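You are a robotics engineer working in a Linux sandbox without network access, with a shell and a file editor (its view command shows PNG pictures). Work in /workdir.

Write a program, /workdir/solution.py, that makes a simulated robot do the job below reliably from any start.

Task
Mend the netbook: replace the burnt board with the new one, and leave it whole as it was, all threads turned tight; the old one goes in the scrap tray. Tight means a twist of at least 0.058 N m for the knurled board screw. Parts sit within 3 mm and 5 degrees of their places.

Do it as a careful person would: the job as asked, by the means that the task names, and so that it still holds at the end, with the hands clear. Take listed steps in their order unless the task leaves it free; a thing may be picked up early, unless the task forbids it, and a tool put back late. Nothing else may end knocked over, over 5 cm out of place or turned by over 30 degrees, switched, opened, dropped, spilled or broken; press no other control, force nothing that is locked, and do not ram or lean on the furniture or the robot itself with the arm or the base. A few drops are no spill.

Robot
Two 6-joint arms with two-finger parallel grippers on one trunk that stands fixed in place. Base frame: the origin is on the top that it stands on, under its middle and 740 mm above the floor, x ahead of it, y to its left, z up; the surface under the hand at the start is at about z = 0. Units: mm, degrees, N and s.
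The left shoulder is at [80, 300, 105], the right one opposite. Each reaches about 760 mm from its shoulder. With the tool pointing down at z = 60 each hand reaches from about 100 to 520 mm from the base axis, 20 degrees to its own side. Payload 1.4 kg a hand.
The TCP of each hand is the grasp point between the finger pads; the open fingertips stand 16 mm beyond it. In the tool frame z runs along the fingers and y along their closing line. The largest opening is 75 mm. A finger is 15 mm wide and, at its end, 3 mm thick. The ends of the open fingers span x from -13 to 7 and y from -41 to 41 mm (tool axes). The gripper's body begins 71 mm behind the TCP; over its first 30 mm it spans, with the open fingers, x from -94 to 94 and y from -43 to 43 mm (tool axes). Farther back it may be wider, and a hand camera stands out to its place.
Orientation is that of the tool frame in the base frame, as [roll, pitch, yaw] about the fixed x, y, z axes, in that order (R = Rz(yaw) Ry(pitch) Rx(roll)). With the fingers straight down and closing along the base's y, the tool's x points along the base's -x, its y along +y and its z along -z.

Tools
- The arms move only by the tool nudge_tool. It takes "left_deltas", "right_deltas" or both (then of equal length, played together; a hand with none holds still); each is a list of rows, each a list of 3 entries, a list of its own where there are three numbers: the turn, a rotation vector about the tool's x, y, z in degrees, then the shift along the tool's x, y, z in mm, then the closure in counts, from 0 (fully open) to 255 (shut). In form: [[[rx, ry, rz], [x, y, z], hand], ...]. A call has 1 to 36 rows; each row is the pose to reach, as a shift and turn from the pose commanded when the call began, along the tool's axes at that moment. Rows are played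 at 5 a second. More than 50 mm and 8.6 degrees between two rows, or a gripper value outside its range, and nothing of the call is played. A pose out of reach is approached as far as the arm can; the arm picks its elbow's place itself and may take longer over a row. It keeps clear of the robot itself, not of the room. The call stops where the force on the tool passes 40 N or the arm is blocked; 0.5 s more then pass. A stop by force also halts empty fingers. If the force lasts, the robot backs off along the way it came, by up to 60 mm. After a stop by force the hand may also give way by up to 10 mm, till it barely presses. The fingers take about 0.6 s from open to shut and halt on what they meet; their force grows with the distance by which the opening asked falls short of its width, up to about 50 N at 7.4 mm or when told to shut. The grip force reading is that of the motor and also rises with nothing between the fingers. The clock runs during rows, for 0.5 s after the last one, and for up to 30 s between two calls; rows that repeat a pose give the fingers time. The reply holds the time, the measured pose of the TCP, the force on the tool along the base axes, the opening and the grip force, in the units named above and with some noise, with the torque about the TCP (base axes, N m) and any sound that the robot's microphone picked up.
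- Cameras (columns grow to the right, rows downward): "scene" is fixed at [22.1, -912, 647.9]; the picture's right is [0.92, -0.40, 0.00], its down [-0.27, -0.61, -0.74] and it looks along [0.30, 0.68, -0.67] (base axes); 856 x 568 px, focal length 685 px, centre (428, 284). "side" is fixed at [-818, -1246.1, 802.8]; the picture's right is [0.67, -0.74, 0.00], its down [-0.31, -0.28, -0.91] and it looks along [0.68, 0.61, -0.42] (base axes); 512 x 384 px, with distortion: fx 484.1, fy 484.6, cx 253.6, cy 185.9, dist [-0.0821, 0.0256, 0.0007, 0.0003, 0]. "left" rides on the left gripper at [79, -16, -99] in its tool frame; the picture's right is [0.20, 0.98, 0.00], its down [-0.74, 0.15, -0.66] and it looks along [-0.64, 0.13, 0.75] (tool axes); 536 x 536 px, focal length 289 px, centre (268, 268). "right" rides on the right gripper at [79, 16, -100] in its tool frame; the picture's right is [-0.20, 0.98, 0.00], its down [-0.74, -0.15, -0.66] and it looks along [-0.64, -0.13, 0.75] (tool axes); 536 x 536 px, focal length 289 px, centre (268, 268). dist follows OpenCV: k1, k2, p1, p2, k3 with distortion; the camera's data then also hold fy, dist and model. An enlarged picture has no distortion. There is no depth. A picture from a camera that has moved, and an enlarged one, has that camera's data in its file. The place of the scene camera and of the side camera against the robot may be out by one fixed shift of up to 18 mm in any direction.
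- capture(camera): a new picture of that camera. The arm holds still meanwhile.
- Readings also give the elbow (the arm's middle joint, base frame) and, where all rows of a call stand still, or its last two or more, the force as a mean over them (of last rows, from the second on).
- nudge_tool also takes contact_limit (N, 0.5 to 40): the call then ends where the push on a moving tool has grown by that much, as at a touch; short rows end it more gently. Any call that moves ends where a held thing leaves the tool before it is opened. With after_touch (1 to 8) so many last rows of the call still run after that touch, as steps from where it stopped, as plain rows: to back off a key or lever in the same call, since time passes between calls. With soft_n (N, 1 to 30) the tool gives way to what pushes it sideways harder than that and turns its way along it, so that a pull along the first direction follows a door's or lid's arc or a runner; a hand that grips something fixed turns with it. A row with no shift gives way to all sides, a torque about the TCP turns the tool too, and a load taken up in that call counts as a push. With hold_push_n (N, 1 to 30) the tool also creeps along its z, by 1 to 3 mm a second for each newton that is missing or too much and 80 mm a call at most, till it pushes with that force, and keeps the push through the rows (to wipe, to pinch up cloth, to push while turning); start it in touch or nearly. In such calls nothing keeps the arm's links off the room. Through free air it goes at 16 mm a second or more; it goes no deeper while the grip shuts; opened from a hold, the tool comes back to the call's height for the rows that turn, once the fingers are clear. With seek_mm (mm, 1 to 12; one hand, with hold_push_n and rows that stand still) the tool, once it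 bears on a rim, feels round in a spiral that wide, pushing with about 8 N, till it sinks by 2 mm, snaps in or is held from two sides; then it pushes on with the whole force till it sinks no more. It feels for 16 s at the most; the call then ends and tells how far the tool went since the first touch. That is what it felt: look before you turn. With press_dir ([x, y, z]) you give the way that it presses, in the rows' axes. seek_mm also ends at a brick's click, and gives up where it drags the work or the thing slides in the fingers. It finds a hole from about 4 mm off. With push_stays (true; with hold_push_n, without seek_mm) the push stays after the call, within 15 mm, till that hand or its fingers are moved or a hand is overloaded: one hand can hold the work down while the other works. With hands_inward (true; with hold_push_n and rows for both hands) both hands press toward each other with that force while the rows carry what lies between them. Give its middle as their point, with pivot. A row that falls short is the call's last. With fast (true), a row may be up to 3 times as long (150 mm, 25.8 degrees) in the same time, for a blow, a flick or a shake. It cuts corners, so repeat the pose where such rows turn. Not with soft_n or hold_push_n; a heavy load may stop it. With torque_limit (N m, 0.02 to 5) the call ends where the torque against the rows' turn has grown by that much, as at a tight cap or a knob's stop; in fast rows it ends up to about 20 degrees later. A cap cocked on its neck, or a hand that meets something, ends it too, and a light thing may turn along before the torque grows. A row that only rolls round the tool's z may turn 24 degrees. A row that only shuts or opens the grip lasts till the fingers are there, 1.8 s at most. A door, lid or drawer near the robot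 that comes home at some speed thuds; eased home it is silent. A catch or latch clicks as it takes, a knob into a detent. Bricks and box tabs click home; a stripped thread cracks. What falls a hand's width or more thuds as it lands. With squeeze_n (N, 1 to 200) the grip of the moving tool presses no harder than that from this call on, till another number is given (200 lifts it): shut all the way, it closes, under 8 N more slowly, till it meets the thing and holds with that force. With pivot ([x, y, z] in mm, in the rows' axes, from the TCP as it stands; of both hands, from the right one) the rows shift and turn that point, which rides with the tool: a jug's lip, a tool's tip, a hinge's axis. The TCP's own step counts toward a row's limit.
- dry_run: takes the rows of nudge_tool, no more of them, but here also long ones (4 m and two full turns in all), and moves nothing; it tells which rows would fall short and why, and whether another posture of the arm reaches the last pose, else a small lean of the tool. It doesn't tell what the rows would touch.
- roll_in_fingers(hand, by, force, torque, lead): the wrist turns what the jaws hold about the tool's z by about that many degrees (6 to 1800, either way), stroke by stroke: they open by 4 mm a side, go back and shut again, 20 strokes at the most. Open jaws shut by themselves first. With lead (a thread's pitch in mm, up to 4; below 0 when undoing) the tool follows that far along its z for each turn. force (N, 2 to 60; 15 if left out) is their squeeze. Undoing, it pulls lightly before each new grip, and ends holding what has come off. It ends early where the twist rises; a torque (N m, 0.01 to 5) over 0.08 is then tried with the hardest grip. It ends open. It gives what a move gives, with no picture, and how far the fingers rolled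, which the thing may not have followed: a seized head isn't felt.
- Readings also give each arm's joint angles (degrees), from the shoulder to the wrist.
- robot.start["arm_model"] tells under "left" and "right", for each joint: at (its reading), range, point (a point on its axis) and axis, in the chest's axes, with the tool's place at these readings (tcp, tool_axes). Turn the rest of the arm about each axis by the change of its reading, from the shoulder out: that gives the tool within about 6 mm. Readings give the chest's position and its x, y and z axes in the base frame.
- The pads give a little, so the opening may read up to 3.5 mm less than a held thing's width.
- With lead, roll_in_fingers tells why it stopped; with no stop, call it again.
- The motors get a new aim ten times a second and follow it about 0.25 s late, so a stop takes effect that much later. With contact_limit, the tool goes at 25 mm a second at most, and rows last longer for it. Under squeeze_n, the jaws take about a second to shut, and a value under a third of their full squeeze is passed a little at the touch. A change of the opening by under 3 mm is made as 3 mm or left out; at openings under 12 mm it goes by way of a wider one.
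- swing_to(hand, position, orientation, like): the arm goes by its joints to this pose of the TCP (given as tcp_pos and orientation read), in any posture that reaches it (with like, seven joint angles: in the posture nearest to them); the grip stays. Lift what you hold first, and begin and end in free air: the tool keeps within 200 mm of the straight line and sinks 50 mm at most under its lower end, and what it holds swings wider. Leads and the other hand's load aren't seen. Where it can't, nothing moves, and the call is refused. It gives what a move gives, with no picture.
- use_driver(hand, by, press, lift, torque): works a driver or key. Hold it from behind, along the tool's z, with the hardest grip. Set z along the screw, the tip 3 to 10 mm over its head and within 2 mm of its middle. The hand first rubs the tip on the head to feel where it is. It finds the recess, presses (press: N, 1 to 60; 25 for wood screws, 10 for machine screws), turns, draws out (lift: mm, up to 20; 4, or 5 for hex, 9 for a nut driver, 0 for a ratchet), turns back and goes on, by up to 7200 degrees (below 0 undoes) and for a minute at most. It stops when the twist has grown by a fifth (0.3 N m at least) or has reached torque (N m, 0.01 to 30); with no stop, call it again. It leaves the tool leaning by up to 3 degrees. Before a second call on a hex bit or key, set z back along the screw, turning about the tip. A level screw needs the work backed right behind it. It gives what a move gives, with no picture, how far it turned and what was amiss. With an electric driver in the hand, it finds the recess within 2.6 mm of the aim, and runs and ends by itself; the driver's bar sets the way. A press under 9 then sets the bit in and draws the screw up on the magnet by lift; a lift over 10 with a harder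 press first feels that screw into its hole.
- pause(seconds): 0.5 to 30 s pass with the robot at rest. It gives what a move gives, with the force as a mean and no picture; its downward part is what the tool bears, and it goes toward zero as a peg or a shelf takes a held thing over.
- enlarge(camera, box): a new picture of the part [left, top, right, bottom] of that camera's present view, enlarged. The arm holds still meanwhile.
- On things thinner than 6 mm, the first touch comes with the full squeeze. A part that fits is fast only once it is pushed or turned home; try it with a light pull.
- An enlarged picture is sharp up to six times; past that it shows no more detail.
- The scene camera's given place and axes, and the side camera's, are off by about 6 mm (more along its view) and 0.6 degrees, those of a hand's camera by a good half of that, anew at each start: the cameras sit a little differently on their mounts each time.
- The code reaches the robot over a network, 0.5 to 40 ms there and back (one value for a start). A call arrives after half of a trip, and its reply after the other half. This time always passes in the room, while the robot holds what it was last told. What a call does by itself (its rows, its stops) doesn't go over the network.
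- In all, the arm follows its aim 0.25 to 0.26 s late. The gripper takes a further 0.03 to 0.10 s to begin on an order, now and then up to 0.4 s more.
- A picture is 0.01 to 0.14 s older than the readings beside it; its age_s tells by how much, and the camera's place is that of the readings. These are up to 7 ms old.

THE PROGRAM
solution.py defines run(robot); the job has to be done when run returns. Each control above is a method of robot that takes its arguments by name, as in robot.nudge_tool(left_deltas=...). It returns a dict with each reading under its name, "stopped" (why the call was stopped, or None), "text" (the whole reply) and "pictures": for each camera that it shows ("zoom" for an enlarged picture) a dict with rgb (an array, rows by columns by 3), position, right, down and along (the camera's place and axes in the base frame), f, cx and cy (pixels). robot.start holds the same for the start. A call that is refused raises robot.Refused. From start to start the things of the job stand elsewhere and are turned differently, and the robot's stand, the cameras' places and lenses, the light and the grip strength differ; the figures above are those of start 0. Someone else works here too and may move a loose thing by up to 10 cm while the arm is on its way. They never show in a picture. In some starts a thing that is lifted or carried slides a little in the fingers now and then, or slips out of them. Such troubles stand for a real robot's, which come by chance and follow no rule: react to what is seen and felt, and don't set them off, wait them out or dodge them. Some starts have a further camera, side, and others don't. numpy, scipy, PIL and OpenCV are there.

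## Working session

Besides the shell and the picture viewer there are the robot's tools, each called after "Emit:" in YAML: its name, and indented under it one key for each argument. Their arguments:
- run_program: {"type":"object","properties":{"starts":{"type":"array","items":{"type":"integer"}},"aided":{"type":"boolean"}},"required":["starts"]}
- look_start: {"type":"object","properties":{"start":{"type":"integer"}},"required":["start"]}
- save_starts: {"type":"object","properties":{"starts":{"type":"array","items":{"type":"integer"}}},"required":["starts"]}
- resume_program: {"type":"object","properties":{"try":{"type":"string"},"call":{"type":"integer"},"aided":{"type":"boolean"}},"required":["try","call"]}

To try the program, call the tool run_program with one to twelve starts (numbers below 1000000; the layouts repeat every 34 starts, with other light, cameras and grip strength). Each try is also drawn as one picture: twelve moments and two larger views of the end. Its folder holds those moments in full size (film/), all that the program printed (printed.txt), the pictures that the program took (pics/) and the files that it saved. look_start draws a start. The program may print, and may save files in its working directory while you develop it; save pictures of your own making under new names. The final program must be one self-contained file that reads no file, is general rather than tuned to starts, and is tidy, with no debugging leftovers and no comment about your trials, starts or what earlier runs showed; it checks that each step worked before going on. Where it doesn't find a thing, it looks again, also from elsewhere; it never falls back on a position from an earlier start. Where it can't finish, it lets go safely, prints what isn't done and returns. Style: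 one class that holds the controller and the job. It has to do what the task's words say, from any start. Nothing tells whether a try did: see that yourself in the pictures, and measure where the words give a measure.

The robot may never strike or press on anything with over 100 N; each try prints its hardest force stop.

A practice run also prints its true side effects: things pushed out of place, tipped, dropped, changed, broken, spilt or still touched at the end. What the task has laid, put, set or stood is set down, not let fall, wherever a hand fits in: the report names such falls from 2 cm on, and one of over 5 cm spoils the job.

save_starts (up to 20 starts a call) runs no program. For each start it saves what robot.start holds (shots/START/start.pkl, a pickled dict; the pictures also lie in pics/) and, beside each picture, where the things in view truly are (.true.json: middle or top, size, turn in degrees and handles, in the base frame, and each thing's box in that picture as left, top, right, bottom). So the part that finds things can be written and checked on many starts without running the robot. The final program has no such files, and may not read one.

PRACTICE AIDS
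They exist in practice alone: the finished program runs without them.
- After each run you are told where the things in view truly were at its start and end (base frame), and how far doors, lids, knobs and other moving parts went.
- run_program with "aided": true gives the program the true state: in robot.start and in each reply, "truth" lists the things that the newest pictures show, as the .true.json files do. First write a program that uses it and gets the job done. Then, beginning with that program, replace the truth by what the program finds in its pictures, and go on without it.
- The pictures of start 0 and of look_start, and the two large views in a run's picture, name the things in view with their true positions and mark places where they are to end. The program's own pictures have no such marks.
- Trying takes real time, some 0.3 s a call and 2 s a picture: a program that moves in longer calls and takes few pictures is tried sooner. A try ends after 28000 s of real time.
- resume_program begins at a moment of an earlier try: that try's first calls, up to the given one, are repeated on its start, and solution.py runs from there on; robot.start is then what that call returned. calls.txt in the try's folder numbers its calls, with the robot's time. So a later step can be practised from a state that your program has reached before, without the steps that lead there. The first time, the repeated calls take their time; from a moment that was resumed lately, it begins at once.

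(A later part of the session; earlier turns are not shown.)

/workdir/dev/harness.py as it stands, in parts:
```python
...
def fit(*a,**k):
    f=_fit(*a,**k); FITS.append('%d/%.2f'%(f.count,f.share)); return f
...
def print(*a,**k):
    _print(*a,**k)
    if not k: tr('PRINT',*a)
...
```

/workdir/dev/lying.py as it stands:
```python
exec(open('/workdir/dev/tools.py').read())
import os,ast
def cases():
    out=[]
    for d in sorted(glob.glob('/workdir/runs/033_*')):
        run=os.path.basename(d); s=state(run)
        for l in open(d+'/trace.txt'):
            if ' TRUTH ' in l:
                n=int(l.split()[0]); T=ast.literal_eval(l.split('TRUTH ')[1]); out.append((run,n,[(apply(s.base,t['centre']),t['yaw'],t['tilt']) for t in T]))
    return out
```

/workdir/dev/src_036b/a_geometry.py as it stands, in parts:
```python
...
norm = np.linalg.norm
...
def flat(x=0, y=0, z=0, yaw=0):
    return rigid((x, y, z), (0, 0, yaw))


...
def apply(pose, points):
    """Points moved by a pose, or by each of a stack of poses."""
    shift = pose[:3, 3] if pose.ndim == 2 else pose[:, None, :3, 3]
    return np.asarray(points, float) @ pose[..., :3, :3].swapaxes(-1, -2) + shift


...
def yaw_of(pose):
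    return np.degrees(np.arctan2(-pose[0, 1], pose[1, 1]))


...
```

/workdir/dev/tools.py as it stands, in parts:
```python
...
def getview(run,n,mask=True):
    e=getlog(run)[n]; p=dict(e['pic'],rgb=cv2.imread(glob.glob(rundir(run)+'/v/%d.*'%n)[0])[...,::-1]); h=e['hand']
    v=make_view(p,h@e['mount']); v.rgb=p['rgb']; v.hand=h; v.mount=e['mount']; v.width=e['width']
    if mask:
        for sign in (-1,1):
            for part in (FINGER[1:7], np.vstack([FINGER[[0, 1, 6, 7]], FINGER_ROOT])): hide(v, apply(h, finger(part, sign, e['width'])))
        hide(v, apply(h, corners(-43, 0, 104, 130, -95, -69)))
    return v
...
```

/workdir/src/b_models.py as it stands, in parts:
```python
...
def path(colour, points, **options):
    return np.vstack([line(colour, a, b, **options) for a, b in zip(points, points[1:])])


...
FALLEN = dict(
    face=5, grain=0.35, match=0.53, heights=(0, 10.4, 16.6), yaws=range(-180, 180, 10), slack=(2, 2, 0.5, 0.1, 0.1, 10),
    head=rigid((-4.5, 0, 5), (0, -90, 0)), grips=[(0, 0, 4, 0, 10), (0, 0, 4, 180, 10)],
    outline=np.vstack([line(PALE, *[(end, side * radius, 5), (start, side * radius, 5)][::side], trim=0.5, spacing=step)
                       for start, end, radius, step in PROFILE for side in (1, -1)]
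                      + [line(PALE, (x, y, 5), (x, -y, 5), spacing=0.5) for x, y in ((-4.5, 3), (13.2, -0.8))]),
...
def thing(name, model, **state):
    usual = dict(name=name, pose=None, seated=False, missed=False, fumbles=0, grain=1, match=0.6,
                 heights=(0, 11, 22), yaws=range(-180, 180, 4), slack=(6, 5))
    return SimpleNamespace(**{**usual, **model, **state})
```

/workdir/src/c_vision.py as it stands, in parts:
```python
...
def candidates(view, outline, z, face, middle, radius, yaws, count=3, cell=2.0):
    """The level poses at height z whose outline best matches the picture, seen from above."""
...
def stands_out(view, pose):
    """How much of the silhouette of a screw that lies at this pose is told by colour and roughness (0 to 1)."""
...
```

```bash
cd /workdir && cat src/g_screws.py; cat dev/harness.py dev/x_drop2.py dev/x3.py dev/x.py dev/x_stress.py dev/build.sh
```

```text
    # ---------------------------------------------------------------------------- screws

    def choose_hole(self, screw, holder):
        """Make a screw's hole in a board or in the rack the one to work at. Gives the hand's easiest yaw there."""
        if holder is self.rack and self.rack.missed:
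            self.find_rack()
        screw.hole = apply(holder.pose, holder.holes[screw.index])
        screw.landmark = self.rack if holder is self.rack else self.netbook
        return self.bearing(screw.hole)

    @staticmethod
    def height_of(screw):
        """How high a screw's head stands over its hole."""
        return screw.pose[2, 3] - screw.hole[2] - HEAD

    @staticmethod
    def on_head(screw, height, yaw):
        """The tool's pose for gripping a screw whose head stands this high."""
        x, y, z = screw.hole
        return pinch(x, y, z + max(2.3, height + 1.5), yaw)

    def stroke_ends(self, screw):
        """The least and the greatest yaw of the strokes at a screw."""
        middle = self.bearing(screw.hole)
        middle += np.mean([self.joints_for(self.on_head(screw, 0, middle + turn))[5] for turn in (-100, 100)])
        return middle - STROKE / 2, middle + STROKE / 2

    def see_head(self, screw):
        """Measure a screw's place and turn in an enlarged picture. Gives by how much it had turned."""
        for zoom, radius in ((5, 4), (4, 6)):
            view = self.look(screw.pose[:3, 3], zoom)
            view.hidden[:] = 0
            pose = find_cross(view, screw.pose, radius)
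            if pose is not None:
                break
        else:
            raise RuntimeError('the %s is not where it should be' % screw.name)
        ray = pose[:3, 3] - view.camera[:3, 3]
        trust = (1, 1, 1) if screw is self.load else (1, 1, 0.05)
        pose[:3, 3] += ray * np.dot(trust * ray, screw.pose[:3, 3] - pose[:3, 3]) / np.dot(trust * ray, ray)
        turn, screw.pose = wrap(yaw_of(pose) - yaw_of(screw.pose)), pose
        if screw is self.load:
            self.grip = inv(self.hand) @ pose
        return turn

    def hover(self, screw, height, yaw):
        self.travel(raised(self.on_head(screw, height, yaw), 20))
        self.fingers(ROUND_HEAD)
        self.line_up(lambda: raised(self.on_head(screw, height, yaw), 16), 1.8, landmark=screw.landmark, radius=5)

    def locate(self, screw, height, yaw):
        """Measure a screw that stands in its hole, from this yaw or else from others. Gives the one that served."""
        last_seen, self.fallen.pose = screw.pose, None
        for side in (yaw, self.bearing(screw.hole) + 45, self.bearing(screw.hole) - 45):
            self.hover(screw, height, side)
            screw.pose = flat(*screw.hole) @ flat(z=height + HEAD)
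            with suppress(RuntimeError):
                self.see_head(screw)
                return side
        screw.pose = None
        if screw.undone > TURNS - 1:
            self.fallen.pose, screw.undone = last_seen, TURNS
        raise RuntimeError('the %s does not stand in its hole' % screw.name)

    def straddle(self, screw, height, yaw):
        """Bring the open fingers round the head of a screw."""
        if self.locate(screw, height, yaw) != yaw:
            self.hover(screw, height, yaw)
        goal = self.on_head(screw, self.height_of(screw), yaw)
        self.move(goal, 5)
        self.line_up(lambda: goal, 0.7, landmark=screw.landmark, radius=5)
        self.see_head(screw)

    def roll(self, screw, heights, yaws, opening, **limits):
        """Shut or open the fingers, and then turn them about a screw's axis. Gives the yaw that they reach."""
        count = int(abs(yaws[1] - yaws[0]) / (23 if opening else 16)) + 2
        rows = [self.aim_for(self.on_head(screw, height, yaw))
                for height, yaw in np.linspace((heights[0], yaws[0]), (heights[1], yaws[1]), count)[1:]]
        self.opening = opening
        self.send([self.command] + rows, fast=True, squeeze_n=55, **limits)
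        return np.mean(yaws) + wrap(yaw_of(self.hand) - np.mean(yaws))

    def stroke(self, screw, start, end, **limits):
        """Grip a screw and turn it. Gives the yaw that the fingers reach."""
        height = self.height_of(screw)
        after = float(np.clip(height + PITCH * (end - start) / 360, 0, PITCH * TURNS))
        reached = self.roll(screw, (height, after), (start, end), 0, **limits)
        if not 6 < self.width < 12:
            raise RuntimeError('the fingers lost the head of the %s' % screw.name)
        screw.pose = flat(*screw.hole) @ flat(z=after + HEAD, yaw=yaw_of(screw.pose) + reached - start)
        screw.undone += (reached - start) / 360
        return reached

    def turn_back(self, screw, reached, start):
        """Let go of a screw, turn the fingers back, and see how far it had followed them."""
        height = self.height_of(screw)
        self.roll(screw, [height + OFF_BOARD] * 2, (reached, start), ROUND_HEAD)
        self.move(self.on_head(screw, height, start))
        self.line_up(lambda: self.on_head(screw, height, start), 1.5, landmark=screw.landmark, radius=0)
        screw.undone += self.see_head(screw) / 360

    def twist(self, screw, yaw):
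        """Turn a seated screw on in small steps until it is well tight. Gives the twist beyond the wrist's friction."""
        idle, turning = [], []
        for step in range(26):
            self.roll(screw, [OFF_BOARD] * 2, (yaw - 6 * step, yaw - 6 * step - 6), ROUND_HEAD if step < 6 else 0)
            (idle if step < 6 else turning).append(self.reply['right_moment'][2])
            if len(turning) >= 4 and np.mean(turning[-4:]) - np.mean(idle) > 1.6 * TIGHT:
                break
        self.fingers(ROUND_HEAD)
        return np.mean(turning[-max(4, len(turning) // 2):]) - np.mean(idle)

    def lift_screw(self, screw):
        """Grip the screw between the fingers and pull lightly. Tells whether it came out."""
        self.hold(screw, 10, 45)
        pose = screw.pose
        self.observe(landmark=screw.landmark)
        screw.pose = pose
        self.see_head(screw)
        start = self.hand
        for _ in range(5):
            self.send([raised(self.command, 2)])
            if self.upthrust < -9:
                break
        self.see_head(screw)
        if screw.pose[2, 3] - pose[2, 3] < 4:
            self.move(start)
            self.load, screw.pose = None, pose
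            self.fingers(ROUND_HEAD)
            return False
        screw.undone = TURNS
        self.move(raised(start, 20), 5)
        return True

    def insert(self, screw, yaw, depth):
        """Put the shank of the screw in the fingers this deep into its hole.

        A first touch beside the hole gives its height, and so how far along the line of sight it truly is.
        """
        aim, tilt = screw.hole, min(0, SLANT - tilt_of(self.grip))

        def above(height, shift):
            upright = flat(*aim, yaw) @ rigid((*shift, height), (0, tilt, 0)) @ flat(z=SHANK + HEAD)
            return upright @ flat(yaw=-yaw_of(inv(self.grip))) @ inv(self.grip)

        def touch(height, shift, tolerance):
            self.move(above(height, shift), 5)
            self.line_up(lambda: above(height, shift), tolerance, landmark=screw.landmark, radius=0)
            self.press(3, depth + height + 4)
            self.observe(landmark=screw.landmark)
            self.see_head(screw)
            return self.height_of(screw) - SHANK

        self.travel(above(12, BESIDE))
        self.observe(landmark=screw.landmark)
        self.see_head(screw)
        surface = touch(4, BESIDE, 1.2)
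        ray = (self.hand @ self.mount)[:3, 3] - screw.hole
        aim = screw.hole + ray * surface / ray[2]
        for shift in SEARCH:
            self.move(raised(self.hand, 5), 5)
            if touch(2.8, shift, 0.45) < surface - 0.62 * depth:
                return
        raise RuntimeError('the %s does not go into its hole' % screw.name)

    def undo(self, screw):
        """Unscrew a screw from the burnt board, and end holding it."""
        self.choose_hole(screw, self.burnt)
        if self.fallen.pose is not None or self.load and self.lift_screw(screw):
            return
        low, high = self.stroke_ends(screw)
        self.straddle(screw, PITCH * min(screw.undone, TURNS), low)
        while screw.undone < 2 * TURNS:
            reached = self.stroke(screw, low, high)
            if screw.undone > TURNS - 0.5 and self.lift_screw(screw):
                return
            self.turn_back(screw, reached, low)
        raise RuntimeError('the %s does not come loose' % screw.name)

    def recover(self, screw):
        """Pick up a fallen screw, lay it on the bare table, and grip it aslant so that the hand can turn it upright."""
        fallen, aslant = self.fallen, pinch(0, 0, 3, 0, SLANT)
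        if not self.load:
            self.pick(fallen)
        for pose in self.free_places(fallen, 15, ()):
            if (self.room_at(apply(pose @ aslant, HAND[4:]), fallen).min() > 0
                    and self.within_reach(pose @ aslant, 6) and self.within_reach(pose @ inv(self.grip), 6)):
                break
        else:
            raise RuntimeError('there is no free place for the %s' % screw.name)
        self.travel(raised(pose @ inv(self.grip), 25))
        self.set_down(pose)
        self.fingers(ROUND_HEAD + 6)
        self.travel(raised(fallen.pose @ aslant, 20))
        for height in (10, 0, 0):
            screw.pose = head = fallen.pose @ fallen.head
            try:
                self.see_head(screw)
                fallen.pose = rigid(gap(screw.pose, head)[:3]) @ fallen.pose
            finally:
                screw.pose = None
            self.creep(raised(fallen.pose @ aslant, height))
        self.press(1, 3)
        screw.pose = fallen.pose @ fallen.head
        self.hold(screw, 10, 45)
        self.see_head(screw)

    def store(self, screw):
        """Stand the screw that the fingers hold, or that they lost, in the rack."""
        if self.fallen.pose is not None and self.load is not screw:
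            self.recover(screw)
        yaw = self.choose_hole(screw, self.rack)
        if self.load:
            sides = [side for side in (yaw + 110, yaw - 100) if tilt_of(self.grip) > 20
                     and self.within_reach(pinch(*screw.hole, side, -SLANT))]
            self.insert(screw, (sides + [yaw])[0], SHANK)
            self.let_go()
        self.locate(screw, 0, yaw)

    def set_screw(self, screw):
        """Take a screw from the rack, put it into its hole in the new board and start its thread."""
        if self.fallen.pose is not None:
            self.store(screw)
        if screw.undone >= TURNS:
            if not self.load:
                self.straddle(screw, 0, self.choose_hole(screw, self.rack))
                if not self.lift_screw(screw):
                    raise RuntimeError('the %s does not come out of the rack' % screw.name)
            yaw = self.choose_hole(screw, self.new)
            self.insert(screw, yaw, SHANK - PITCH * TURNS)
            low, _ = self.stroke_ends(screw)
            pressed = self.hand[2, 3] - self.on_head(screw, 0, yaw)[2, 3] - 1.5
            screw.undone = TURNS + (low - yaw) / 360
            self.roll(screw, (pressed, pressed), (yaw, low), 0)
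        if self.load and self.lift_screw(screw):
            raise RuntimeError('the thread of the %s did not take' % screw.name)

    def tighten(self, screw):
        """Turn a screw down onto the new board, by the count of its turns or until it resists, and then tight."""
        low, high = self.stroke_ends(screw)
        self.straddle(screw, PITCH * max(screw.undone, 0), high)
        resists = False
        for _ in range(24):
            if screw.undone > (0.1 if resists else -0.05):
                reached = self.stroke(screw, high, max(low, high - 360 * (screw.undone + 0.1)), torque_limit=0.07)
                resists = self.reply['stopped']
                self.turn_back(screw, reached, high)
            elif self.twist(screw, high) > 1.15 * TIGHT:
                return
            else:
                self.straddle(screw, 0, high)
        raise RuntimeError('the %s does not draw tight' % screw.name)


# ======== development harness
import pickle, time, os, traceback, sys
np.set_printoptions(precision=2,suppress=True,linewidth=220)
TR=open('trace.txt','w',buffering=1); SPY=[None]
def tr(*a): print(SPY[0].n,*a,file=TR)
class Spy:
    def __init__(s,robot,n=0): s._r=robot; s.start=robot.start; s.Refused=robot.Refused; s.n=n; s.log=[]; s.job=None; s.truth=None; SPY[0]=s
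    def __getattr__(s,name):
        def call(**k):
            j=s.job; cmd=j.command.copy(); s.n+=1
            r=getattr(s._r,name)(**k); s.truth=r.get('truth')
            e=dict(n=s.n,name=name,args=k,cmd=cmd,reply={a:b for a,b in r.items() if a not in('pictures','text') and not a.startswith('left')})
            if r.get('heard') or r.get('stopped'): tr('!!',r.get('heard'),r.get('stopped'))
            odd=[l for l in r['text'].split('\n') if l and not l.startswith(('left_','right_','clock','chest','right joints allow','heard'))]
            if odd and name not in ('capture','enlarge') and 'every row' not in odd[0]: tr('??',odd)
            if r.get('pictures'):
                p=dict(list(r['pictures'].values())[0]); os.makedirs('v',exist_ok=True); cv2.imwrite('v/%d.jpg'%s.n,p.pop('rgb')[...,::-1],[cv2.IMWRITE_JPEG_QUALITY,96,cv2.IMWRITE_JPEG_SAMPLING_FACTOR,0x111111])
                e.update(pic=p,hand=j.hand,mount=j.mount,joints=j.joints,width=j.width)
            s.log.append(e); return r
        return call
    def true(s,name): return [(t['centre'],t['yaw'],t['tilt']) for t in s.truth or [] if name in t['name'] and 'centre' in t]
def P6(T): return None if T is None else np.r_[T[:3,3],tilt_of(T),yaw_of(T)]
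FITS=[]
_fit=fit
def fit(*a,**k):
    f=_fit(*a,**k); FITS.append('%d/%.2f'%(f.count,f.share)); return f
_best=best_fit
def best_fit(*a,**k):
    n=len(FITS); f=_best(*a,**k); first=FITS[n]; del FITS[n:]; s='%d/%.2f'%(f.count,f.share); FITS.append(s if s==first else first+'>'+s); return f
def traced(name,after):
    if not hasattr(NetbookRepair,name): return
    orig=getattr(NetbookRepair,name)
    def w(j,*a,**k):
        n=len(FITS); pre=SimpleNamespace(hand=j.hand,grip=j.grip,n=SPY[0].n,poses=[getattr(x,'pose',None) for x in a])
        try: r=orig(j,*a,**k)
        except RuntimeError as e: tr('  ',name,'FAILED',e,FITS[n:][-6:]); raise
        tr('  ',name,*after(j,pre,a,r,' '.join(FITS[n:][-3:]))); return r
    setattr(NetbookRepair,name,w)
traced('calibrate_camera',lambda j,p,a,r,f:(f,j.mount[:3,3]))
traced('take_bearings',lambda j,p,a,r,f:(f,gap(j.hand,p.hand),'at',P6(j.hand)))
traced('refit',lambda j,p,a,r,f:(a[1].name,f,gap(a[1].pose,p.poses[1]),'at',P6(a[1].pose)))
traced('spot',lambda j,p,a,r,f:(a[1].name,r is not None,f,P6(r) if r is not None else ''))
traced('see_head',lambda j,p,a,r,f:(f,gap(a[0].pose,p.poses[0]),'at',P6(a[0].pose),'grip',j.grip[:3,3] if j.load else ''))
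traced('line_up',lambda j,p,a,r,f:('calls',SPY[0].n-p.n,gap(a[0](),j.hand)))
traced('press',lambda j,p,a,r,f:(a,'calls',SPY[0].n-p.n,gap(j.hand,p.hand)[:3],'F',j.reply['right_contact_force'],'over %.1f'%(j.read[2,3]-j.command[2,3]),r))
traced('travel',lambda j,p,a,r,f:(P6(a[0]),'miss',gap(a[0],j.hand)[:3],'lag',j.lag,'F',j.reply['right_contact_force']))
traced('hold',lambda j,p,a,r,f:(a[0].name,j.width,j.reply['right_finger_force']))
traced('roll',lambda j,p,a,r,f:(P6(j.hand),j.width,j.reply['right_finger_force'],'F',j.reply['right_contact_force'],'Mz',j.reply['right_moment'][2],'t',j.reply['clock']))
traced('choose_place',lambda j,p,a,r,f:(P6(r),j.room_at(apply(r,footprint(j.load)),j.load).min()))
traced('twist',lambda j,p,a,r,f:(r,'calls',SPY[0].n-p.n,'undone %.2f'%a[0].undone,setattr(a[0],'twist',r) or ''))
_print=print
def print(*a,**k):
    _print(*a,**k)
    if not k: tr('PRINT',*a)
traced('lift_screw',lambda j,p,a,r,f:(r,))
def checkpoint(job,label):
    pickle.dump({k:v for k,v in vars(job).items() if k!='robot'},open('state_%d.pkl'%job.robot.n,'wb')); tr('## checkpoint',label,'t',job.reply['clock'])
def session(robot,body,resume=None):
    spy=Spy(robot,resume[1] if resume else 0)
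    if resume:
        job=NetbookRepair.__new__(NetbookRepair); vars(job).update(pickle.load(open('/workdir/runs/%s/state_%d.pkl'%resume,'rb'))); job.robot=spy
        for items,m in (([job.battery],BATTERY),([job.cooler],COOLER),([job.burnt,job.new],BOARD),([job.rack],RACK),([job.tray],TRAY),(job.screws,SCREW),([job.fallen],FALLEN)):
            for it in items: vars(it).update(m)
    else: job=NetbookRepair(spy)
    spy.job=job; t=time.time()
    try: body(job)
    except Exception: print(traceback.format_exc()[-200:]); tr(traceback.format_exc())
    checkpoint(job,'end'); pickle.dump(spy.log,open('log.pkl','wb')); print('real time',round(time.time()-t),'cpu',round(time.process_time()))
def whole(j,until=None,skip=()):
    j.done=getattr(j,'done',[])
    for step in j.steps():
        if step[0] in j.done or any(s in step[0] for s in skip): continue
        tr('====',step[0])
        if not j.attempt(*step): print('GAVE UP at',step[0]); checkpoint(j,'gave up'); j.attempt('withdrawing',j.withdraw); return
        j.done.append(step[0]); checkpoint(j,'after '+step[0])
        if until and until in step[0]: return
    j.withdraw(); print('mended; twists',[round(float(getattr(s,'twist',0)),3) for s in j.screws])
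def inject_screw(j,p=1.0):
    """dev only: let screws fall on their way"""
    rng=np.random.default_rng(); spy=j.robot; done=set()
    plain=Spy.__getattr__(spy,'nudge_tool')
    def nudge_tool(right_deltas,**k):
        rows=right_deltas; step=len(getattr(j,'done',[]))
        if any(j.load is s for s in j.screws) and len(rows)>=8 and norm(rows[-1][1])>100 and step not in done:
            done.add(step)
            if rng.random()<p:
                n=int(rng.integers(4,min(len(rows)-1,14))); rows=[list(r) for r in rows[:n+1]]
                for r in rows[-2:]: r[2]=int(255*(1-(j.width+9)/75))
                plain(right_deltas=rows); tr('INJECT drop',j.load.name)
                r=dict(plain(right_deltas=[[[0,0,0],[0,0,0],255]])); r['stopped']='dropped'; return r
        return plain(right_deltas=rows,**k)
    spy.nudge_tool=nudge_tool
traced('find',lambda j,p,a,r,f:(a[0].name,P6(a[0].pose),'calls',SPY[0].n-p.n))
traced('recover',lambda j,p,a,r,f:('grip',P6(j.grip),j.robot.true('screw')))
traced('insert',lambda j,p,a,r,f:('calls',SPY[0].n-p.n,j.robot.true('screw')))
def run(robot): session(robot,lambda j:(inject_screw(j),whole(j,'storing the third')))
def run(robot): session(robot,whole)
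def inject(j,kinds,p=.6):
    """dev only: let loads fall on their way"""
    rng=np.random.default_rng(); spy=j.robot; done=set()
    plain=Spy.__getattr__(spy,'nudge_tool')
    def nudge_tool(right_deltas,**k):
        rows=right_deltas; step=len(getattr(j,'done',[]))
        if j.load and any(x in j.load.name for x in kinds) and len(rows)>=8 and norm(rows[-1][1])>100 and step not in done:
            done.add(step)
            if rng.random()<p:
                n=int(rng.integers(3,min(len(rows),22))); rows=[list(r) for r in rows[:n+1]]
                for r in rows[-2:]: r[2]=int(255*(1-(j.width+9)/75))
                plain(right_deltas=rows); tr('INJECT drop',j.load.name)
                r=dict(plain(right_deltas=[[[0,0,0],[0,0,0],255]])); r['stopped']='dropped'; return r
        return plain(right_deltas=rows,**k)
    spy.nudge_tool=nudge_tool
#!/bin/bash
# usage: build.sh [extra dev files...]
cd /workdir; cat src/*.py "$@" > solution.py; python3 -m py_compile solution.py
```

```bash
cd /workdir && cat dev/off.py dev/r7.py; ls runs | tail -5; cat dev/tr.sh dev/trouble.sh
```

```text
import pickle,glob
for f in sorted(glob.glob('/workdir/src/*.py')): pass
exec(''.join(open(f).read() for f in sorted(glob.glob('/workdir/src/*.py'))))
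np.set_printoptions(precision=2,suppress=True,linewidth=200)
def load(run,n):
    j=NetbookRepair.__new__(NetbookRepair); vars(j).update(pickle.load(open('/workdir/runs/%s/state_%d.pkl'%(run,n),'rb'))); j.clears_body=lambda t:True; return j
exec(open('/workdir/dev/lying.py').read()); exec(open('/workdir/dev/off.py').read())
C=cases(); allT={}
for run,n,T in C: allT.setdefault(run,[]).extend(T)
def job(c):
    run,n,T=c
    j=NetbookRepair.__new__(NetbookRepair); j.fallen=thing('f',FALLEN); j.new=thing('n',BOARD)
    v=getview(run,n-1); v2=getview(run,n)
    ray=v2.camera[:3,:3]@np.r_[(np.array([268,268])-v2.centre)/v2.f,1]; mid=(v.camera[:3,3]+ray*(12-v.camera[2,3])/ray[2])[:2]
    t=time.time(); p=j.spot(v,j.fallen,mid); t=time.time()-t
    tilt=min(T,key=lambda a:norm(a[0][:2]-mid))[2] if T else None
    if p is None: return run,n,None,tilt,t
    near=min(allT[run],key=lambda a:norm(a[0]-apply(p,(4.3,0,5))))
    return run,n,np.r_[apply(inv(p),near[0]),near[2],fit(v,j.fallen.outline,p,(.1,.1),.5,detail=.28).share,stands_out(v,p)],p,t
if __name__=='__main__':
  from multiprocessing import Pool
  cv2.setNumThreads(1)
  with Pool() as P: R=P.map(job,C)
  pickle.dump(R,open('/tmp/r7.pkl','wb'))
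  print('none',[(r[0][-1],r[1],r[3]) for r in R if r[2] is None])
  G=np.array([r[2] for r in R if r[2] is not None and norm(r[2][:3])<20]); print(len(G),np.percentile(G,[5,50,95],axis=0),np.mean([r[4] for r in R]))
  for r in R:
    if r[2] is not None and norm(r[2][:3])>=20: print(r[:3],r[3][:3,3])
036_start3
036_start33
036_start8
037_start19
037_start27
#!/bin/bash
# tr.sh run from to [grep -v pattern]
awk -v a=$2 -v b=$3 '$1>=a && $1<=b' /workdir/runs/$1/trace.txt | grep -v "${4:-xxxxx}" | sed -e 's/  */ /g; s/\[ /[/g; s/take_bearings/tb/' | cut -c1-150
#!/bin/bash
# trouble.sh run pattern before after
grep -B${3:-6} -A${4:-2} "PRINT.*$2" /workdir/runs/$1/trace.txt | sed -e 's/  */ /g; s/\[ /[/g; s/take_bearings/tb/; s/ lag \[[^]]*\]//' | cut -c1-150
```

```bash
cd /workdir && for r in runs/037*; do echo $r; grep -n "refit fallen\|refit FAILED\|INJECT\|PRINT\|hold fallen\|find fallen\|recover" $r/trace.txt | cut -c1-190 | head -70; done
```

```text
runs/037_start19
93:96 PRINT Trouble in taking the battery out: the battery slipped out of the fingers.
200:233 INJECT drop first screw
203:234 PRINT Trouble in storing the first screw: the first screw slipped out of the fingers.
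216:250 PRINT Trouble in storing the first screw: the first screw does not stand in its hole.
219:253    find fallen screw [-19.4  200.18  -0.01   0.   -75.69] calls 3
221:255    refit fallen screw 44/0.68 [-0.81 -1.85  0.23  0.47  0.1   1.69] at [-20.21 198.33   0.23   0.48 -74.  ]
222:257    refit fallen screw 40/0.62 [ 1.08 -0.69  0.43 -0.04  0.26  0.79] at [-19.13 197.64   0.65   0.57 -73.21]
223:259    refit fallen screw 36/0.55 [ 0.21 -0.49  0.06 -0.11 -0.47 -0.11] at [-18.92 197.15   0.71   0.34 -73.32]
225:261    refit FAILED the fallen screw is not where it was last seen ['20/0.31>25/0.38']
227:261    recover FAILED the fallen screw is not where it was last seen ['33/0.51', '27/0.42>30/0.46', '44/0.68', '40/0.62', '36/0.55', '20/0.31>25/0.38']
228:261 PRINT Trouble in storing the first screw: the fallen screw is not where it was last seen.
231:264    find fallen screw [-19.99 200.35   0.81   0.33 -75.78] calls 3
233:266    refit fallen screw 44/0.68>47/0.72 [ 0.34 -1.88  0.15  0.01  0.39  0.98] at [-19.65 198.47   0.96   0.44 -74.8 ]
234:268    refit fallen screw 40/0.62 [ 0.75 -1.05  0.24  0.12 -0.06  1.97] at [-18.9  197.42   1.2    0.5  -72.83]
235:270    refit fallen screw 15/0.23>40/0.62 [ 0.18  0.12 -0.54  0.14  0.47 -6.56] at [-18.73 197.54   0.66   0.91 -79.39]
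236:272    refit fallen screw 36/0.55 [-0.3   0.61  0.33  0.3  -0.43  1.38] at [-19.03 198.14   0.99   0.95 -78.01]
238:274    refit FAILED the fallen screw is not where it was last seen ['21/0.32>26/0.40']
240:274    recover FAILED the fallen screw is not where it was last seen ['18/0.28>56/0.86', '44/0.68>47/0.72', '40/0.62', '15/0.23>40/0.62', '36/0.55', '21/0.32>26/0.40']
241:274 PRINT Trouble in storing the first screw: the fallen screw is not where it was last seen.
244:277    find fallen screw [-19.55 200.57   0.17   0.   -76.18] calls 3
246:279    refit fallen screw 41/0.63>44/0.68 [-1.15  2.    0.48 -0.2  -0.24  1.39] at [-20.7  202.56   0.64   0.31 -74.79]
247:281    refit fallen screw 43/0.66 [-0.09 -0.35  0.46  0.2  -0.12  0.16] at [-20.79 202.22   1.1    0.36 -74.63]
249:283    refit fallen screw 32/0.49 [-1.    0.18  0.53 -0.22  0.47  0.49] at [-21.78 202.4    1.63   0.24 -74.14]
252:287    hold fallen screw 8.2 35.6
255:302    refit fallen screw 32/0.49 [ 1.51 -1.23  0.13  0.24 -0.14  1.44] at [  51.57 -205.3    -1.42    0.23 -119.78]
263:315    recover grip [ 5.12  0.1  10.37 49.22 -9.27] [([353.0, -168.0, 19.0], -90.0, 0), ([329.0, -475.0, 5.0], -31.0, 90), ([286.0, -272.0, 19.0], -90.0, 0)]
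361:446 INJECT drop second screw
364:447 PRINT Trouble in storing the second screw: the second screw slipped out of the fingers.
380:469 PRINT Trouble in storing the second screw: the second screw does not stand in its hole.
383:472    find fallen screw [ 45.96 162.96   0.01   0.   106.66] calls 3
385:474    refit fallen screw 39/0.60>43/0.66 [-0.47  0.43 -0.1  -3.56 -0.21 -0.58] at [ 45.49 163.39  -0.09   3.57 106.06]
386:476    refit fallen screw 45/0.69>50/0.77 [-0.96  0.84  0.73 -1.23 -1.62  0.04] at [ 44.54 164.23   0.64   5.13 106.09]
387:478    refit fallen screw 44/0.68 [-0.58 -0.79  0.41  4.46  1.81 -0.62] at [ 43.95 163.44   1.05   0.34 105.45]
388:480    refit fallen screw 46/0.71>50/0.77 [ 0.71 -0.57  1.24 -5.08 -3.76 -1.28] at [ 44.67 162.87   2.3    6.59 104.28]
389:482    refit fallen screw 43/0.66 [-0.21  0.31  0.31  5.14  3.23  1.69] at [ 44.46 163.18   2.61   0.59 105.84]
391:484    refit fallen screw 44/0.68 [ 0.53 -0.2   0.58  0.19  0.28 -1.41] at [ 44.98 162.98   3.19   0.26 104.42]
392:486    refit fallen screw 42/0.65>45/0.69 [-0.23 -1.71  1.83  0.4  -1.17 -0.51] at [ 44.76 161.27   5.02   1.45 103.91]
393:488    refit fallen screw 37/0.57>42/0.65 [-0.41 -0.02  1.74 -0.07 -0.28 -0.64] at [ 44.35 161.25   6.76   1.71 103.27]
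396:494    hold fallen screw 8.4 36.4
399:506    refit fallen screw 33/0.51 [ 3.37 -2.49  0.44 -0.18 -0.21 -0.37] at [  56.34 -198.94    5.22    0.53 -121.21]
407:518    recover grip [ 4.46  0.21 10.57 49.33  9.91] [([334.0, -470.0, 5.0], 149.0, 90), ([243.0, -36.0, 15.0], -177.0, 0), ([286.0, -272.0, 19.0], -90.0, 0)]
502:645 INJECT drop third screw
505:646 PRINT Trouble in storing the third screw: the third screw slipped out of the fingers.
520:666 PRINT Trouble in storing the third screw: the third screw does not stand in its hole.
650:811    recover FAILED the fallen screw is nowhere to be seen ['27/0.42>36/0.55', '25/0.38>29/0.45', '38/0.58>41/0.63', '42/0.65', '28/0.43', '37/0.57']
651:811 PRINT Trouble in storing the third screw: the fallen screw is nowhere to be seen.
781:954    recover FAILED the fallen screw is nowhere to be seen ['27/0.42>37/0.57', '28/0.43', '44/0.68', '42/0.65', '27/0.42>36/0.55', '39/0.60']
782:954 PRINT Trouble in storing the third screw: the fallen screw is nowhere to be seen.
914:1100    recover FAILED the fallen screw is nowhere to be seen ['35/0.54', '31/0.48', '39/0.60', '42/0.65', '27/0.42>34/0.52', '39/0.60']
915:1100 PRINT Trouble in storing the third screw: the fallen screw is nowhere to be seen.
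1043:1241    recover FAILED the fallen screw is nowhere to be seen ['35/0.54', '23/0.35>27/0.42', '39/0.60', '43/0.66', '40/0.62', '28/0.43>33/0.51']
1044:1241 PRINT Trouble in storing the third screw: the fallen screw is nowhere to be seen.
1045:1241 PRINT GAVE UP at storing the third screw
1049:1242 PRINT real time 2033 cpu 398
runs/037_start27
166:201 INJECT drop first screw
169:202 PRINT Trouble in storing the first screw: the first screw slipped out of the fingers.
184:222 PRINT Trouble in storing the first screw: the first screw does not stand in its hole.
187:225    find fallen screw [-11.77 160.84  -0.     0.   -54.94] calls 3
189:227    refit fallen screw 31/0.48>37/0.57 [ 0.68 -0.97  0.07 -0.4  -0.14  3.97] at [-11.09 159.88   0.07   0.42 -50.97]
190:229    refit fallen screw 33/0.51 [-0.24  0.49  0.28  0.33  0.56 -0.33] at [-11.33 160.37   0.35   0.42 -51.3 ]
192:231    refit fallen screw 38/0.58>43/0.66 [-0.13  1.13 -0.33  3.58  3.16 -2.71] at [-11.46 161.5    0.02   5.02 -53.97]
193:233    refit fallen screw 43/0.66 [ 0.15 -0.97  0.27 -3.36 -3.12  1.4 ] at [-11.32 160.54   0.29   0.46 -52.6 ]
194:235    refit fallen screw 33/0.51>35/0.54 [-0.03  1.09  0.28 -0.01 -0.17 -1.14] at [-11.34 161.63   0.57   0.31 -53.74]
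195:237    refit fallen screw 34/0.52>42/0.65 [-1.11 -0.27 -0.16  5.78  1.4   5.23] at [-12.45 161.36   0.41   6.18 -48.62]
196:239    refit fallen screw 29/0.45>34/0.52 [ 1.32 -0.54  0.35 -5.71 -1.36 -0.27] at [-11.13 160.82   0.76   0.57 -48.79]
197:241    refit fallen screw 41/0.63 [-1.12  0.21  0.25  0.48 -0.44  1.03] at [-12.25 161.03   1.01   0.66 -47.76]
198:243    refit fallen screw 23/0.35>32/0.49 [ 0.74  0.54  0.21 -0.85  0.89 -5.85] at [-11.51 161.57   1.21   0.99 -53.61]
199:245    refit fallen screw 30/0.46>37/0.57 [-0.09  0.62 -0.5   4.01  3.66 -3.06] at [-11.6  162.19   0.72   6.05 -56.55]
200:247    refit fallen screw 40/0.62 [-0.06 -1.02  0.16 -3.34 -4.    1.56] at [-11.66 161.17   0.88   0.84 -55.07]
201:249    refit FAILED the fallen screw is not where it was last seen ['23/0.35>29/0.45']
203:249    recover FAILED the fallen screw is not where it was last seen ['29/0.45>34/0.52', '41/0.63', '23/0.35>32/0.49', '30/0.46>37/0.57', '40/0.62', '23/0.35>29/0.45']
204:249 PRINT Trouble in storing the first screw: the fallen screw is not where it was last seen.
207:252    find fallen screw [-12.71 162.09   0.83   0.84 -54.13] calls 3
209:254    refit fallen screw 34/0.52>39/0.60 [ 1.42 -1.09  0.53 -0.5   0.06  0.29] at [-11.29 161.     1.36   0.68 -53.84]
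210:256    refit fallen screw 30/0.46>34/0.52 [ 0.07  0.4   0.63 -0.15  0.02 -0.94] at [-11.21 161.4    1.99   0.7  -54.78]
212:258    refit fallen screw 30/0.46>34/0.52 [-1.1   1.61  0.6   0.33 -0.    1.79] at [-12.32 163.01   2.6    0.74 -52.99]
213:260    refit fallen screw 37/0.57 [ 0.4   0.5   0.29 -0.29 -0.4  -1.06] at [-11.92 163.51   2.89   0.29 -54.05]
214:262    refit fallen screw 31/0.48 [-0.63 -0.25  0.34  0.09  0.18  1.3 ] at [-12.55 163.25   3.23   0.47 -52.75]
217:266    hold fallen screw 8.2 39.1
220:277    refit fallen screw 44/0.68 [ 0.62  0.59  0.43 -0.61  0.15 -0.03] at [-92.31 236.6    4.36   0.74   3.86]
228:287    recover grip [  4.18   0.08  10.34  49.58 -14.96] [([403.0, -218.0, 19.0], -90.0, 0), ([246.0, -80.0, 6.0], 95.0, 90), ([336.0, -322.0, 19.0], -90.0, 0)]
323:417 INJECT drop second screw
326:418 PRINT Trouble in storing the second screw: the second screw slipped out of the fingers.
342:440 PRINT Trouble in storing the second screw: the second screw does not stand in its hole.
470:582    recover FAILED the fallen screw is nowhere to be seen ['43/0.66', '31/0.48', '30/0.46', '30/0.46', '35/0.54', '29/0.45>31/0.48']
471:582 PRINT Trouble in storing the second screw: the fallen screw is nowhere to be seen.
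599:723    recover FAILED the fallen screw is nowhere to be seen ['18/0.28>31/0.48', '43/0.66', '18/0.28>30/0.46', '32/0.49', '35/0.54', '18/0.28>31/0.48']
600:723 PRINT Trouble in storing the second screw: the fallen screw is nowhere to be seen.
655:781    find fallen screw [-72.12 415.71   0.     0.   171.64] calls 58
657:783    refit FAILED the fallen screw is not where it was last seen ['23/0.35']
658:783    recover FAILED the fallen screw is not where it was last seen ['28/0.43', '21/0.32>23/0.35', '22/0.34', '31/0.48', '29/0.45', '23/0.35']
659:783 PRINT Trouble in storing the second screw: the fallen screw is not where it was last seen.
662:786    find fallen screw [-72.99 416.34  -0.05   0.   172.4 ] calls 3
664:788    refit FAILED the fallen screw is not where it was last seen ['15/0.23>20/0.31']
665:788    recover FAILED the fallen screw is not where it was last seen ['23/0.35', '20/0.31', '29/0.45', '30/0.46', '35/0.54', '15/0.23>20/0.31']
666:788 PRINT Trouble in storing the second screw: the fallen screw is not where it was last seen.
667:788 PRINT GAVE UP at storing the second screw
671:789 PRINT real time 1291 cpu 262
```

```bash
cd /workdir && cat dev/lying.py | head -40; cat > dev/r9.py <<'E'
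exec(open('/workdir/dev/lying.py').read()); exec(open('/workdir/dev/off.py').read())
from scipy.optimize import minimize
S=[('037_start19',(-19.4,200.2,-75.7),[255,257,259,261,266,268,270,272,274,279,281,283]),('037_start19',(46,163,106.7),range(474,489,2)),('037_start27',(-11.8,160.8,-55),[*range(227,250,2),254,256,258,260,262]),
('037_start19',(50,-204,-120),[302]),('037_start19',(53,-196.5,-121),[506]),('037_start27',(-93,236,4),[277]),('037_start27',(-72,415.7,171.6),[783,788])]
for run,(x,y,yaw),ns in S:
    print(run)
    for n in ns:
        v=getview(run,n); g=flat(x,y,0,yaw); o=FALLEN['outline']
        c=candidates(v,o,0,5,g[:2,3],12,yaw+np.arange(-30,31,10),1,.7)[0]
        f=fit(v,o,c,(1,1,.05,.05,.05,4),1.5,detail=.8)
        t=time.time(); r=minimize(lambda p:-stands_out(v,c@flat(p[0],p[1],0,5*p[2])),[0,0,0],method='Nelder-Mead',options=dict(initial_simplex=np.eye(4,3),xatol=.05,fatol=1e-3)); p=c@flat(*r.x[:2],0,5*r.x[2])
        P=lambda T:np.r_[T[:2,3],yaw_of(T)].round(1)
        print(n,P(c),'%.2f'%stands_out(v,c),'|',P(f.pose),'%.2f %.2f'%(f.share,stands_out(v,f.pose)),'|',P(p),'%.2f'%-r.fun)
E
python3 dev/r9.py
```

```text
exec(open('/workdir/dev/tools.py').read())
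import os,ast
def cases():
    out=[]
    for d in sorted(glob.glob('/workdir/runs/033_*')):
        run=os.path.basename(d); s=state(run)
        for l in open(d+'/trace.txt'):
            if ' TRUTH ' in l:
                n=int(l.split()[0]); T=ast.literal_eval(l.split('TRUTH ')[1]); out.append((run,n,[(apply(s.base,t['centre']),t['yaw'],t['tilt']) for t in T]))
    return out
037_start19
255 [-20.1 198.8 -75.7] 0.82 | [-20.2 198.1 -73.4] 0.65 0.85 | [-20.3 198.2 -74.5] 0.85
257 [-19.4 198.1 -75.7] 0.81 | [-19.1 197.1 -76.9] 0.62 0.82 | [-19.1 197.4 -74.6] 0.85
259 [-18.7 197.4 -75.7] 0.82 | [-18.9 196.8 -73.9] 0.57 0.83 | [-18.9 197.  -74.6] 0.84
261 [-20.8 197.4 -65.7] 0.59 | [-21.1 197.2 -62.9] 0.29 0.54 | [-19.  196.8 -75. ] 0.80
266 [-19.4 198.1 -75.7] 0.84 | [-19.6 197.9 -74.2] 0.66 0.85 | [-19.6 197.9 -74.8] 0.85
268 [-18.7 197.4 -75.7] 0.83 | [-18.9 196.7 -72.4] 0.62 0.84 | [-18.9 196.9 -74.4] 0.85
270 [-17.3 198.1 -85.7] 0.63 | [-18.7 197.2 -80.3] 0.58 0.79 | [-18.7 197.2 -75.3] 0.83
272 [-18.7 198.1 -75.7] 0.79 | [-19.  197.5 -73.4] 0.49 0.81 | [-18.9 197.6 -75.2] 0.82
274 [-20.1 198.8 -75.7] 0.75 | [-19.8 197.8 -73.4] 0.51 0.77 | [-20.  197.9 -74.7] 0.79
279 [-20.8 201.6 -75.7] 0.75 | [-20.8 202.9 -74.3] 0.68 0.74 | [-20.5 201.8 -74.9] 0.79
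281 [-20.1 202.3 -75.7] 0.75 | [-20.8 203.  -75. ] 0.62 0.70 | [-20.4 201.8 -74.5] 0.77
283 [-21.5 202.3 -75.7] 0.70 | [-21.9 203.6 -74.2] 0.52 0.63 | [-21.3 201.8 -74.6] 0.72
037_start19
474 [ 45.3 163.7 106.7] 0.72 | [ 45.4 163.8 106.2] 0.60 0.73 | [ 45.2 164.3 105. ] 0.76
476 [ 44.6 164.4 106.7] 0.60 | [ 44.3 165.2 106.9] 0.66 0.74 | [ 44.2 165.3 105.9] 0.74
478 [ 43.9 163.7 106.7] 0.74 | [ 44.  163.9 105.5] 0.66 0.75 | [ 43.8 163.8 105.1] 0.75
480 [ 44.6 164.4 106.7] 0.58 | [ 44.3 164.9 105.3] 0.68 0.66 | [ 44.4 165.3 106.7] 0.67
482 [ 44.6 163.7 106.7] 0.72 | [ 44.7 164.4 107.1] 0.65 0.77 | [ 44.5 164.3 105.6] 0.77
484 [ 45.3 164.4 106.7] 0.35 | [ 44.8 165.  104. ] 0.68 0.40 | [ 45.2 166.  105.9] 0.49
486 [ 45.3 163.7 106.7] 0.31 | [ 44.8 164.5 105.9] 0.54 0.38 | [ 44.7 165.4 106.6] 0.45
488 [ 44.6 165.1 106.7] 0.35 | [ 44.9 165.7 107.1] 0.57 0.38 | [ 44.4 166.9 106.5] 0.49
037_start27
227 [-12.5 159.4 -45. ] 0.66 | [-11.2 159.8 -50.3] 0.60 0.82 | [-10.8 160.2 -52.8] 0.85
229 [-12.5 160.1 -45. ] 0.68 | [-11.2 160.1 -50.7] 0.51 0.82 | [-11.  160.6 -52.9] 0.83
231 [-11.8 162.2 -55. ] 0.63 | [-11.7 162.  -53.9] 0.55 0.66 | [-11.2 160.5 -50.2] 0.75
233 [-11.8 160.8 -55. ] 0.76 | [-11.3 160.3 -52.1] 0.65 0.81 | [-11.3 160.4 -52.5] 0.81
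235 [-13.2 161.5 -45. ] 0.61 | [-13.4 160.9 -43. ] 0.40 0.57 | [-11.3 161.  -52.2] 0.78
237 [-11.8 162.2 -55. ] 0.72 | [-11.7 162.4 -55. ] 0.51 0.70 | [-11.4 161.2 -54.4] 0.79
239 [-12.5 160.1 -45. ] 0.71 | [-11.9 159.8 -45.9] 0.26 0.76 | [-11.2 160.2 -50. ] 0.82
241 [-11.8 161.5 -55. ] 0.76 | [-11.6 160.7 -50.6] 0.60 0.79 | [-11.5 160.8 -51.1] 0.79
243 [-12.5 160.8 -45. ] 0.70 | [-12.7 160.8 -45.5] 0.31 0.66 | [-11.3 160.9 -52.6] 0.80
245 [-11.8 161.5 -55. ] 0.75 | [-10.9 161.  -55. ] 0.43 0.73 | [-11.6 160.7 -52.7] 0.78
247 [-11.8 161.5 -55. ] 0.71 | [-11.4 160.6 -54.8] 0.58 0.77 | [-11.8 160.4 -52.3] 0.78
249 [-12.5 161.5 -45. ] 0.70 | [-11.7 160.9 -49.6] 0.52 0.77 | [-11.7 160.7 -50.5] 0.77
254 [-11.1 160.8 -55. ] 0.83 | [-10.9 160.3 -54.2] 0.51 0.82 | [-11.  160.7 -53.6] 0.84
256 [-11.1 160.8 -55. ] 0.81 | [-10.9 160.1 -53.5] 0.45 0.82 | [-10.7 160.5 -52.4] 0.84
258 [-11.8 162.2 -55. ] 0.74 | [-11.  161.7 -55.7] 0.46 0.77 | [-11.4 161.4 -51.2] 0.79
260 [-11.8 162.2 -55. ] 0.71 | [-10.9 161.8 -55.9] 0.52 0.72 | [-11.4 161.2 -51.6] 0.76
262 [-11.8 161.5 -55. ] 0.79 | [-11.8 161.  -50.5] 0.49 0.80 | [-11.7 161.2 -52.1] 0.80
037_start19
302 [  50.7 -205.4 -120. ] 0.80 | [  51.5 -204.9 -119.5] 0.52 0.78 | [  51.2 -205.8 -122.4] 0.84
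037_start19
506 [  55.8 -200.  -121. ] 0.77 | [  55.4 -200.  -122.2] 0.46 0.79 | [  55.1 -200.7 -121.9] 0.83
037_start27
277 [-90.2 236.    4. ] 0.78 | [-89.8 236.    3.9] 0.65 0.81 | [-89.3 236.1   2.9] 0.83
037_start27
783 [ -76.9  415.  -168.4] 0.38 | [ -76.8  414.4 -171.5] 0.35 0.37 | [ -80.   415.2 -168.9] 0.69
788 [ -76.2  413.6 -178.4] 0.42 | [ -76.2  413.3 -178.7] 0.20 0.40 | [ -79.2  414.5 -175.6] 0.68
```

```bash
cd /workdir && cat > dev/r10.py <<'E'
exec(open('/workdir/dev/lying.py').read()); exec(open('/workdir/dev/off.py').read())
from scipy.optimize import minimize
C=cases(); allT={}
for run,n,T in C: allT.setdefault(run,[]).extend(T)
def refine(v,c):
    r=minimize(lambda p:-stands_out(v,c@flat(p[0],p[1],0,5*p[2])),[0,0,0],method='Nelder-Mead',options=dict(initial_simplex=np.eye(4,3),xatol=.05,fatol=1e-3)); return c@flat(*r.x[:2],0,5*r.x[2]),-r.fun
def job(c):
    run,n,T=c
    it=thing('f',FALLEN)
    if T is None:
        v=getview(run,n); ray=v.camera[:3,:3]@np.r_[0,0,1]; mid=(v.camera[:3,3]+ray*(0-v.camera[2,3])/ray[2])[:2]
    else:
        v=getview(run,n-1); v2=getview(run,n)
        ray=v2.camera[:3,:3]@np.r_[(np.array([268,268])-v2.centre)/v2.f,1]; mid=(v.camera[:3,3]+ray*(12-v.camera[2,3])/ray[2])[:2]
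    out=[]
    for z in it.heights:
        for g in candidates(v,it.outline,z,5,mid,220,it.yaws,4,.7):
            on_board = np.all(np.abs(g[:2, 3] - (35,48)) < (48, 63)); in_case = np.all(np.abs(g[:2, 3]) < (90, 130))
            if z!=it.heights[sum([on_board,in_case])]: continue
            p,s=refine(v,g); f=fit(v,it.outline,p,(.5,.5,.1,.1,.1,2),.7,detail=.28)
            true=T is not None and min(norm(a[0]-apply(p,(4.3,0,5))) for a in allT[run])<15
            out.append((run,n,true,s,f.share,f.count,p))
    return out
if __name__=='__main__':
  from multiprocessing import Pool
  cv2.setNumThreads(1)
  F=[(r,n,None) for r,a,b in (('037_start19',667,811),('037_start27',441,582),('037_start27',724,781)) for n in range(a,b) if os.path.exists('/workdir/runs/%s/v/%d.jpg'%(r,n))]
  with Pool() as P: R=sum(P.map(job,C+F),[])
  pickle.dump(R,open('/tmp/r10.pkl','wb'))
  best={}
  for r in R:
      if r[2] and (r[:2] not in best or r[3]>best[r[:2]][3]): best[r[:2]]=r
  T=np.array([r[3:6] for r in best.values()]); print(len(C),len(T),np.percentile(T,[2,5,10,25,50,95],axis=0))
  for r in sorted([r for r in R if not r[2]],key=lambda r:-r[3]-.5*r[4])[:25]: print(r[:2],np.array(r[3:6]),r[6][:3,3])
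E
time python3 dev/r10.py
```

```text
72 57 [[ 0.64  0.56 36.12]
 [ 0.68  0.57 37.  ]
 [ 0.71  0.6  39.  ]
 [ 0.74  0.63 41.  ]
 [ 0.83  0.68 44.  ]
 [ 0.88  0.84 54.4 ]]
('033_start4', 335) [ 0.85  0.86 56.  ] [ -8.17 202.22   0.  ]
('033_start4', 331) [ 0.86  0.78 51.  ] [ -7.68 201.35   0.  ]
('033_start2', 324) [ 0.83  0.85 55.  ] [  0.94 247.66   0.  ]
('033_start4', 347) [ 0.88  0.74 48.  ] [ -7.59 202.31   0.  ]
('033_start4', 343) [ 0.84  0.82 53.  ] [ -7.95 248.32   0.  ]
('033_start4', 343) [ 0.85  0.77 50.  ] [ -7.57 201.21   0.  ]
('033_start4', 343) [ 0.85  0.77 50.  ] [ -7.57 201.2    0.  ]
('033_start4', 347) [ 0.82  0.8  52.  ] [ -8.22 250.43   0.  ]
('033_start4', 327) [ 0.83  0.75 49.  ] [ 89.68 150.27   0.  ]
('033_start4', 339) [ 0.86  0.68 44.  ] [ -6.65 199.61   0.  ]
('033_start4', 351) [ 0.85  0.69 45.  ] [ -6.94 199.85   0.  ]
('033_start2', 320) [ 0.84  0.68 44.  ] [  0.63 246.9    0.  ]
('033_start2', 320) [ 0.84  0.68 44.  ] [  0.61 246.9    0.  ]
('033_start4', 335) [ 0.87  0.62 40.  ] [ 88.08 151.79   0.  ]
('033_start4', 319) [ 0.82  0.71 46.  ] [ 89.01 152.11   0.  ]
('033_start4', 351) [ 0.86  0.62 40.  ] [ -6.76 247.13   0.  ]
('033_start4', 343) [ 0.76  0.82 53.  ] [ 87.82 151.33   0.  ]
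('033_start4', 339) [ 0.87  0.55 36.  ] [ -6.3  247.13   0.  ]
('033_start2', 328) [ 0.8   0.66 43.  ] [  0.89 246.21   0.  ]
('033_start4', 331) [ 0.83  0.57 37.  ] [ -7.68 248.8    0.  ]
('033_start4', 335) [ 0.74  0.58 38.  ] [ -8.79 250.38   0.  ]
('037_start19', 727) [ 0.7  0.6 39. ] [ 0.81  0.48 16.6 ]
('037_start19', 801) [ 0.58  0.82 32.  ] [ 343.51 -231.11    0.  ]
('037_start19', 789) [ 0.7   0.55 36.  ] [-295.7  -390.26    0.  ]
('037_start27', 501) [ 0.7   0.48 31.  ] [-72.17 416.58   0.  ]
real	1m52.879s
user	3m32.327s
sys	0m10.085s
```

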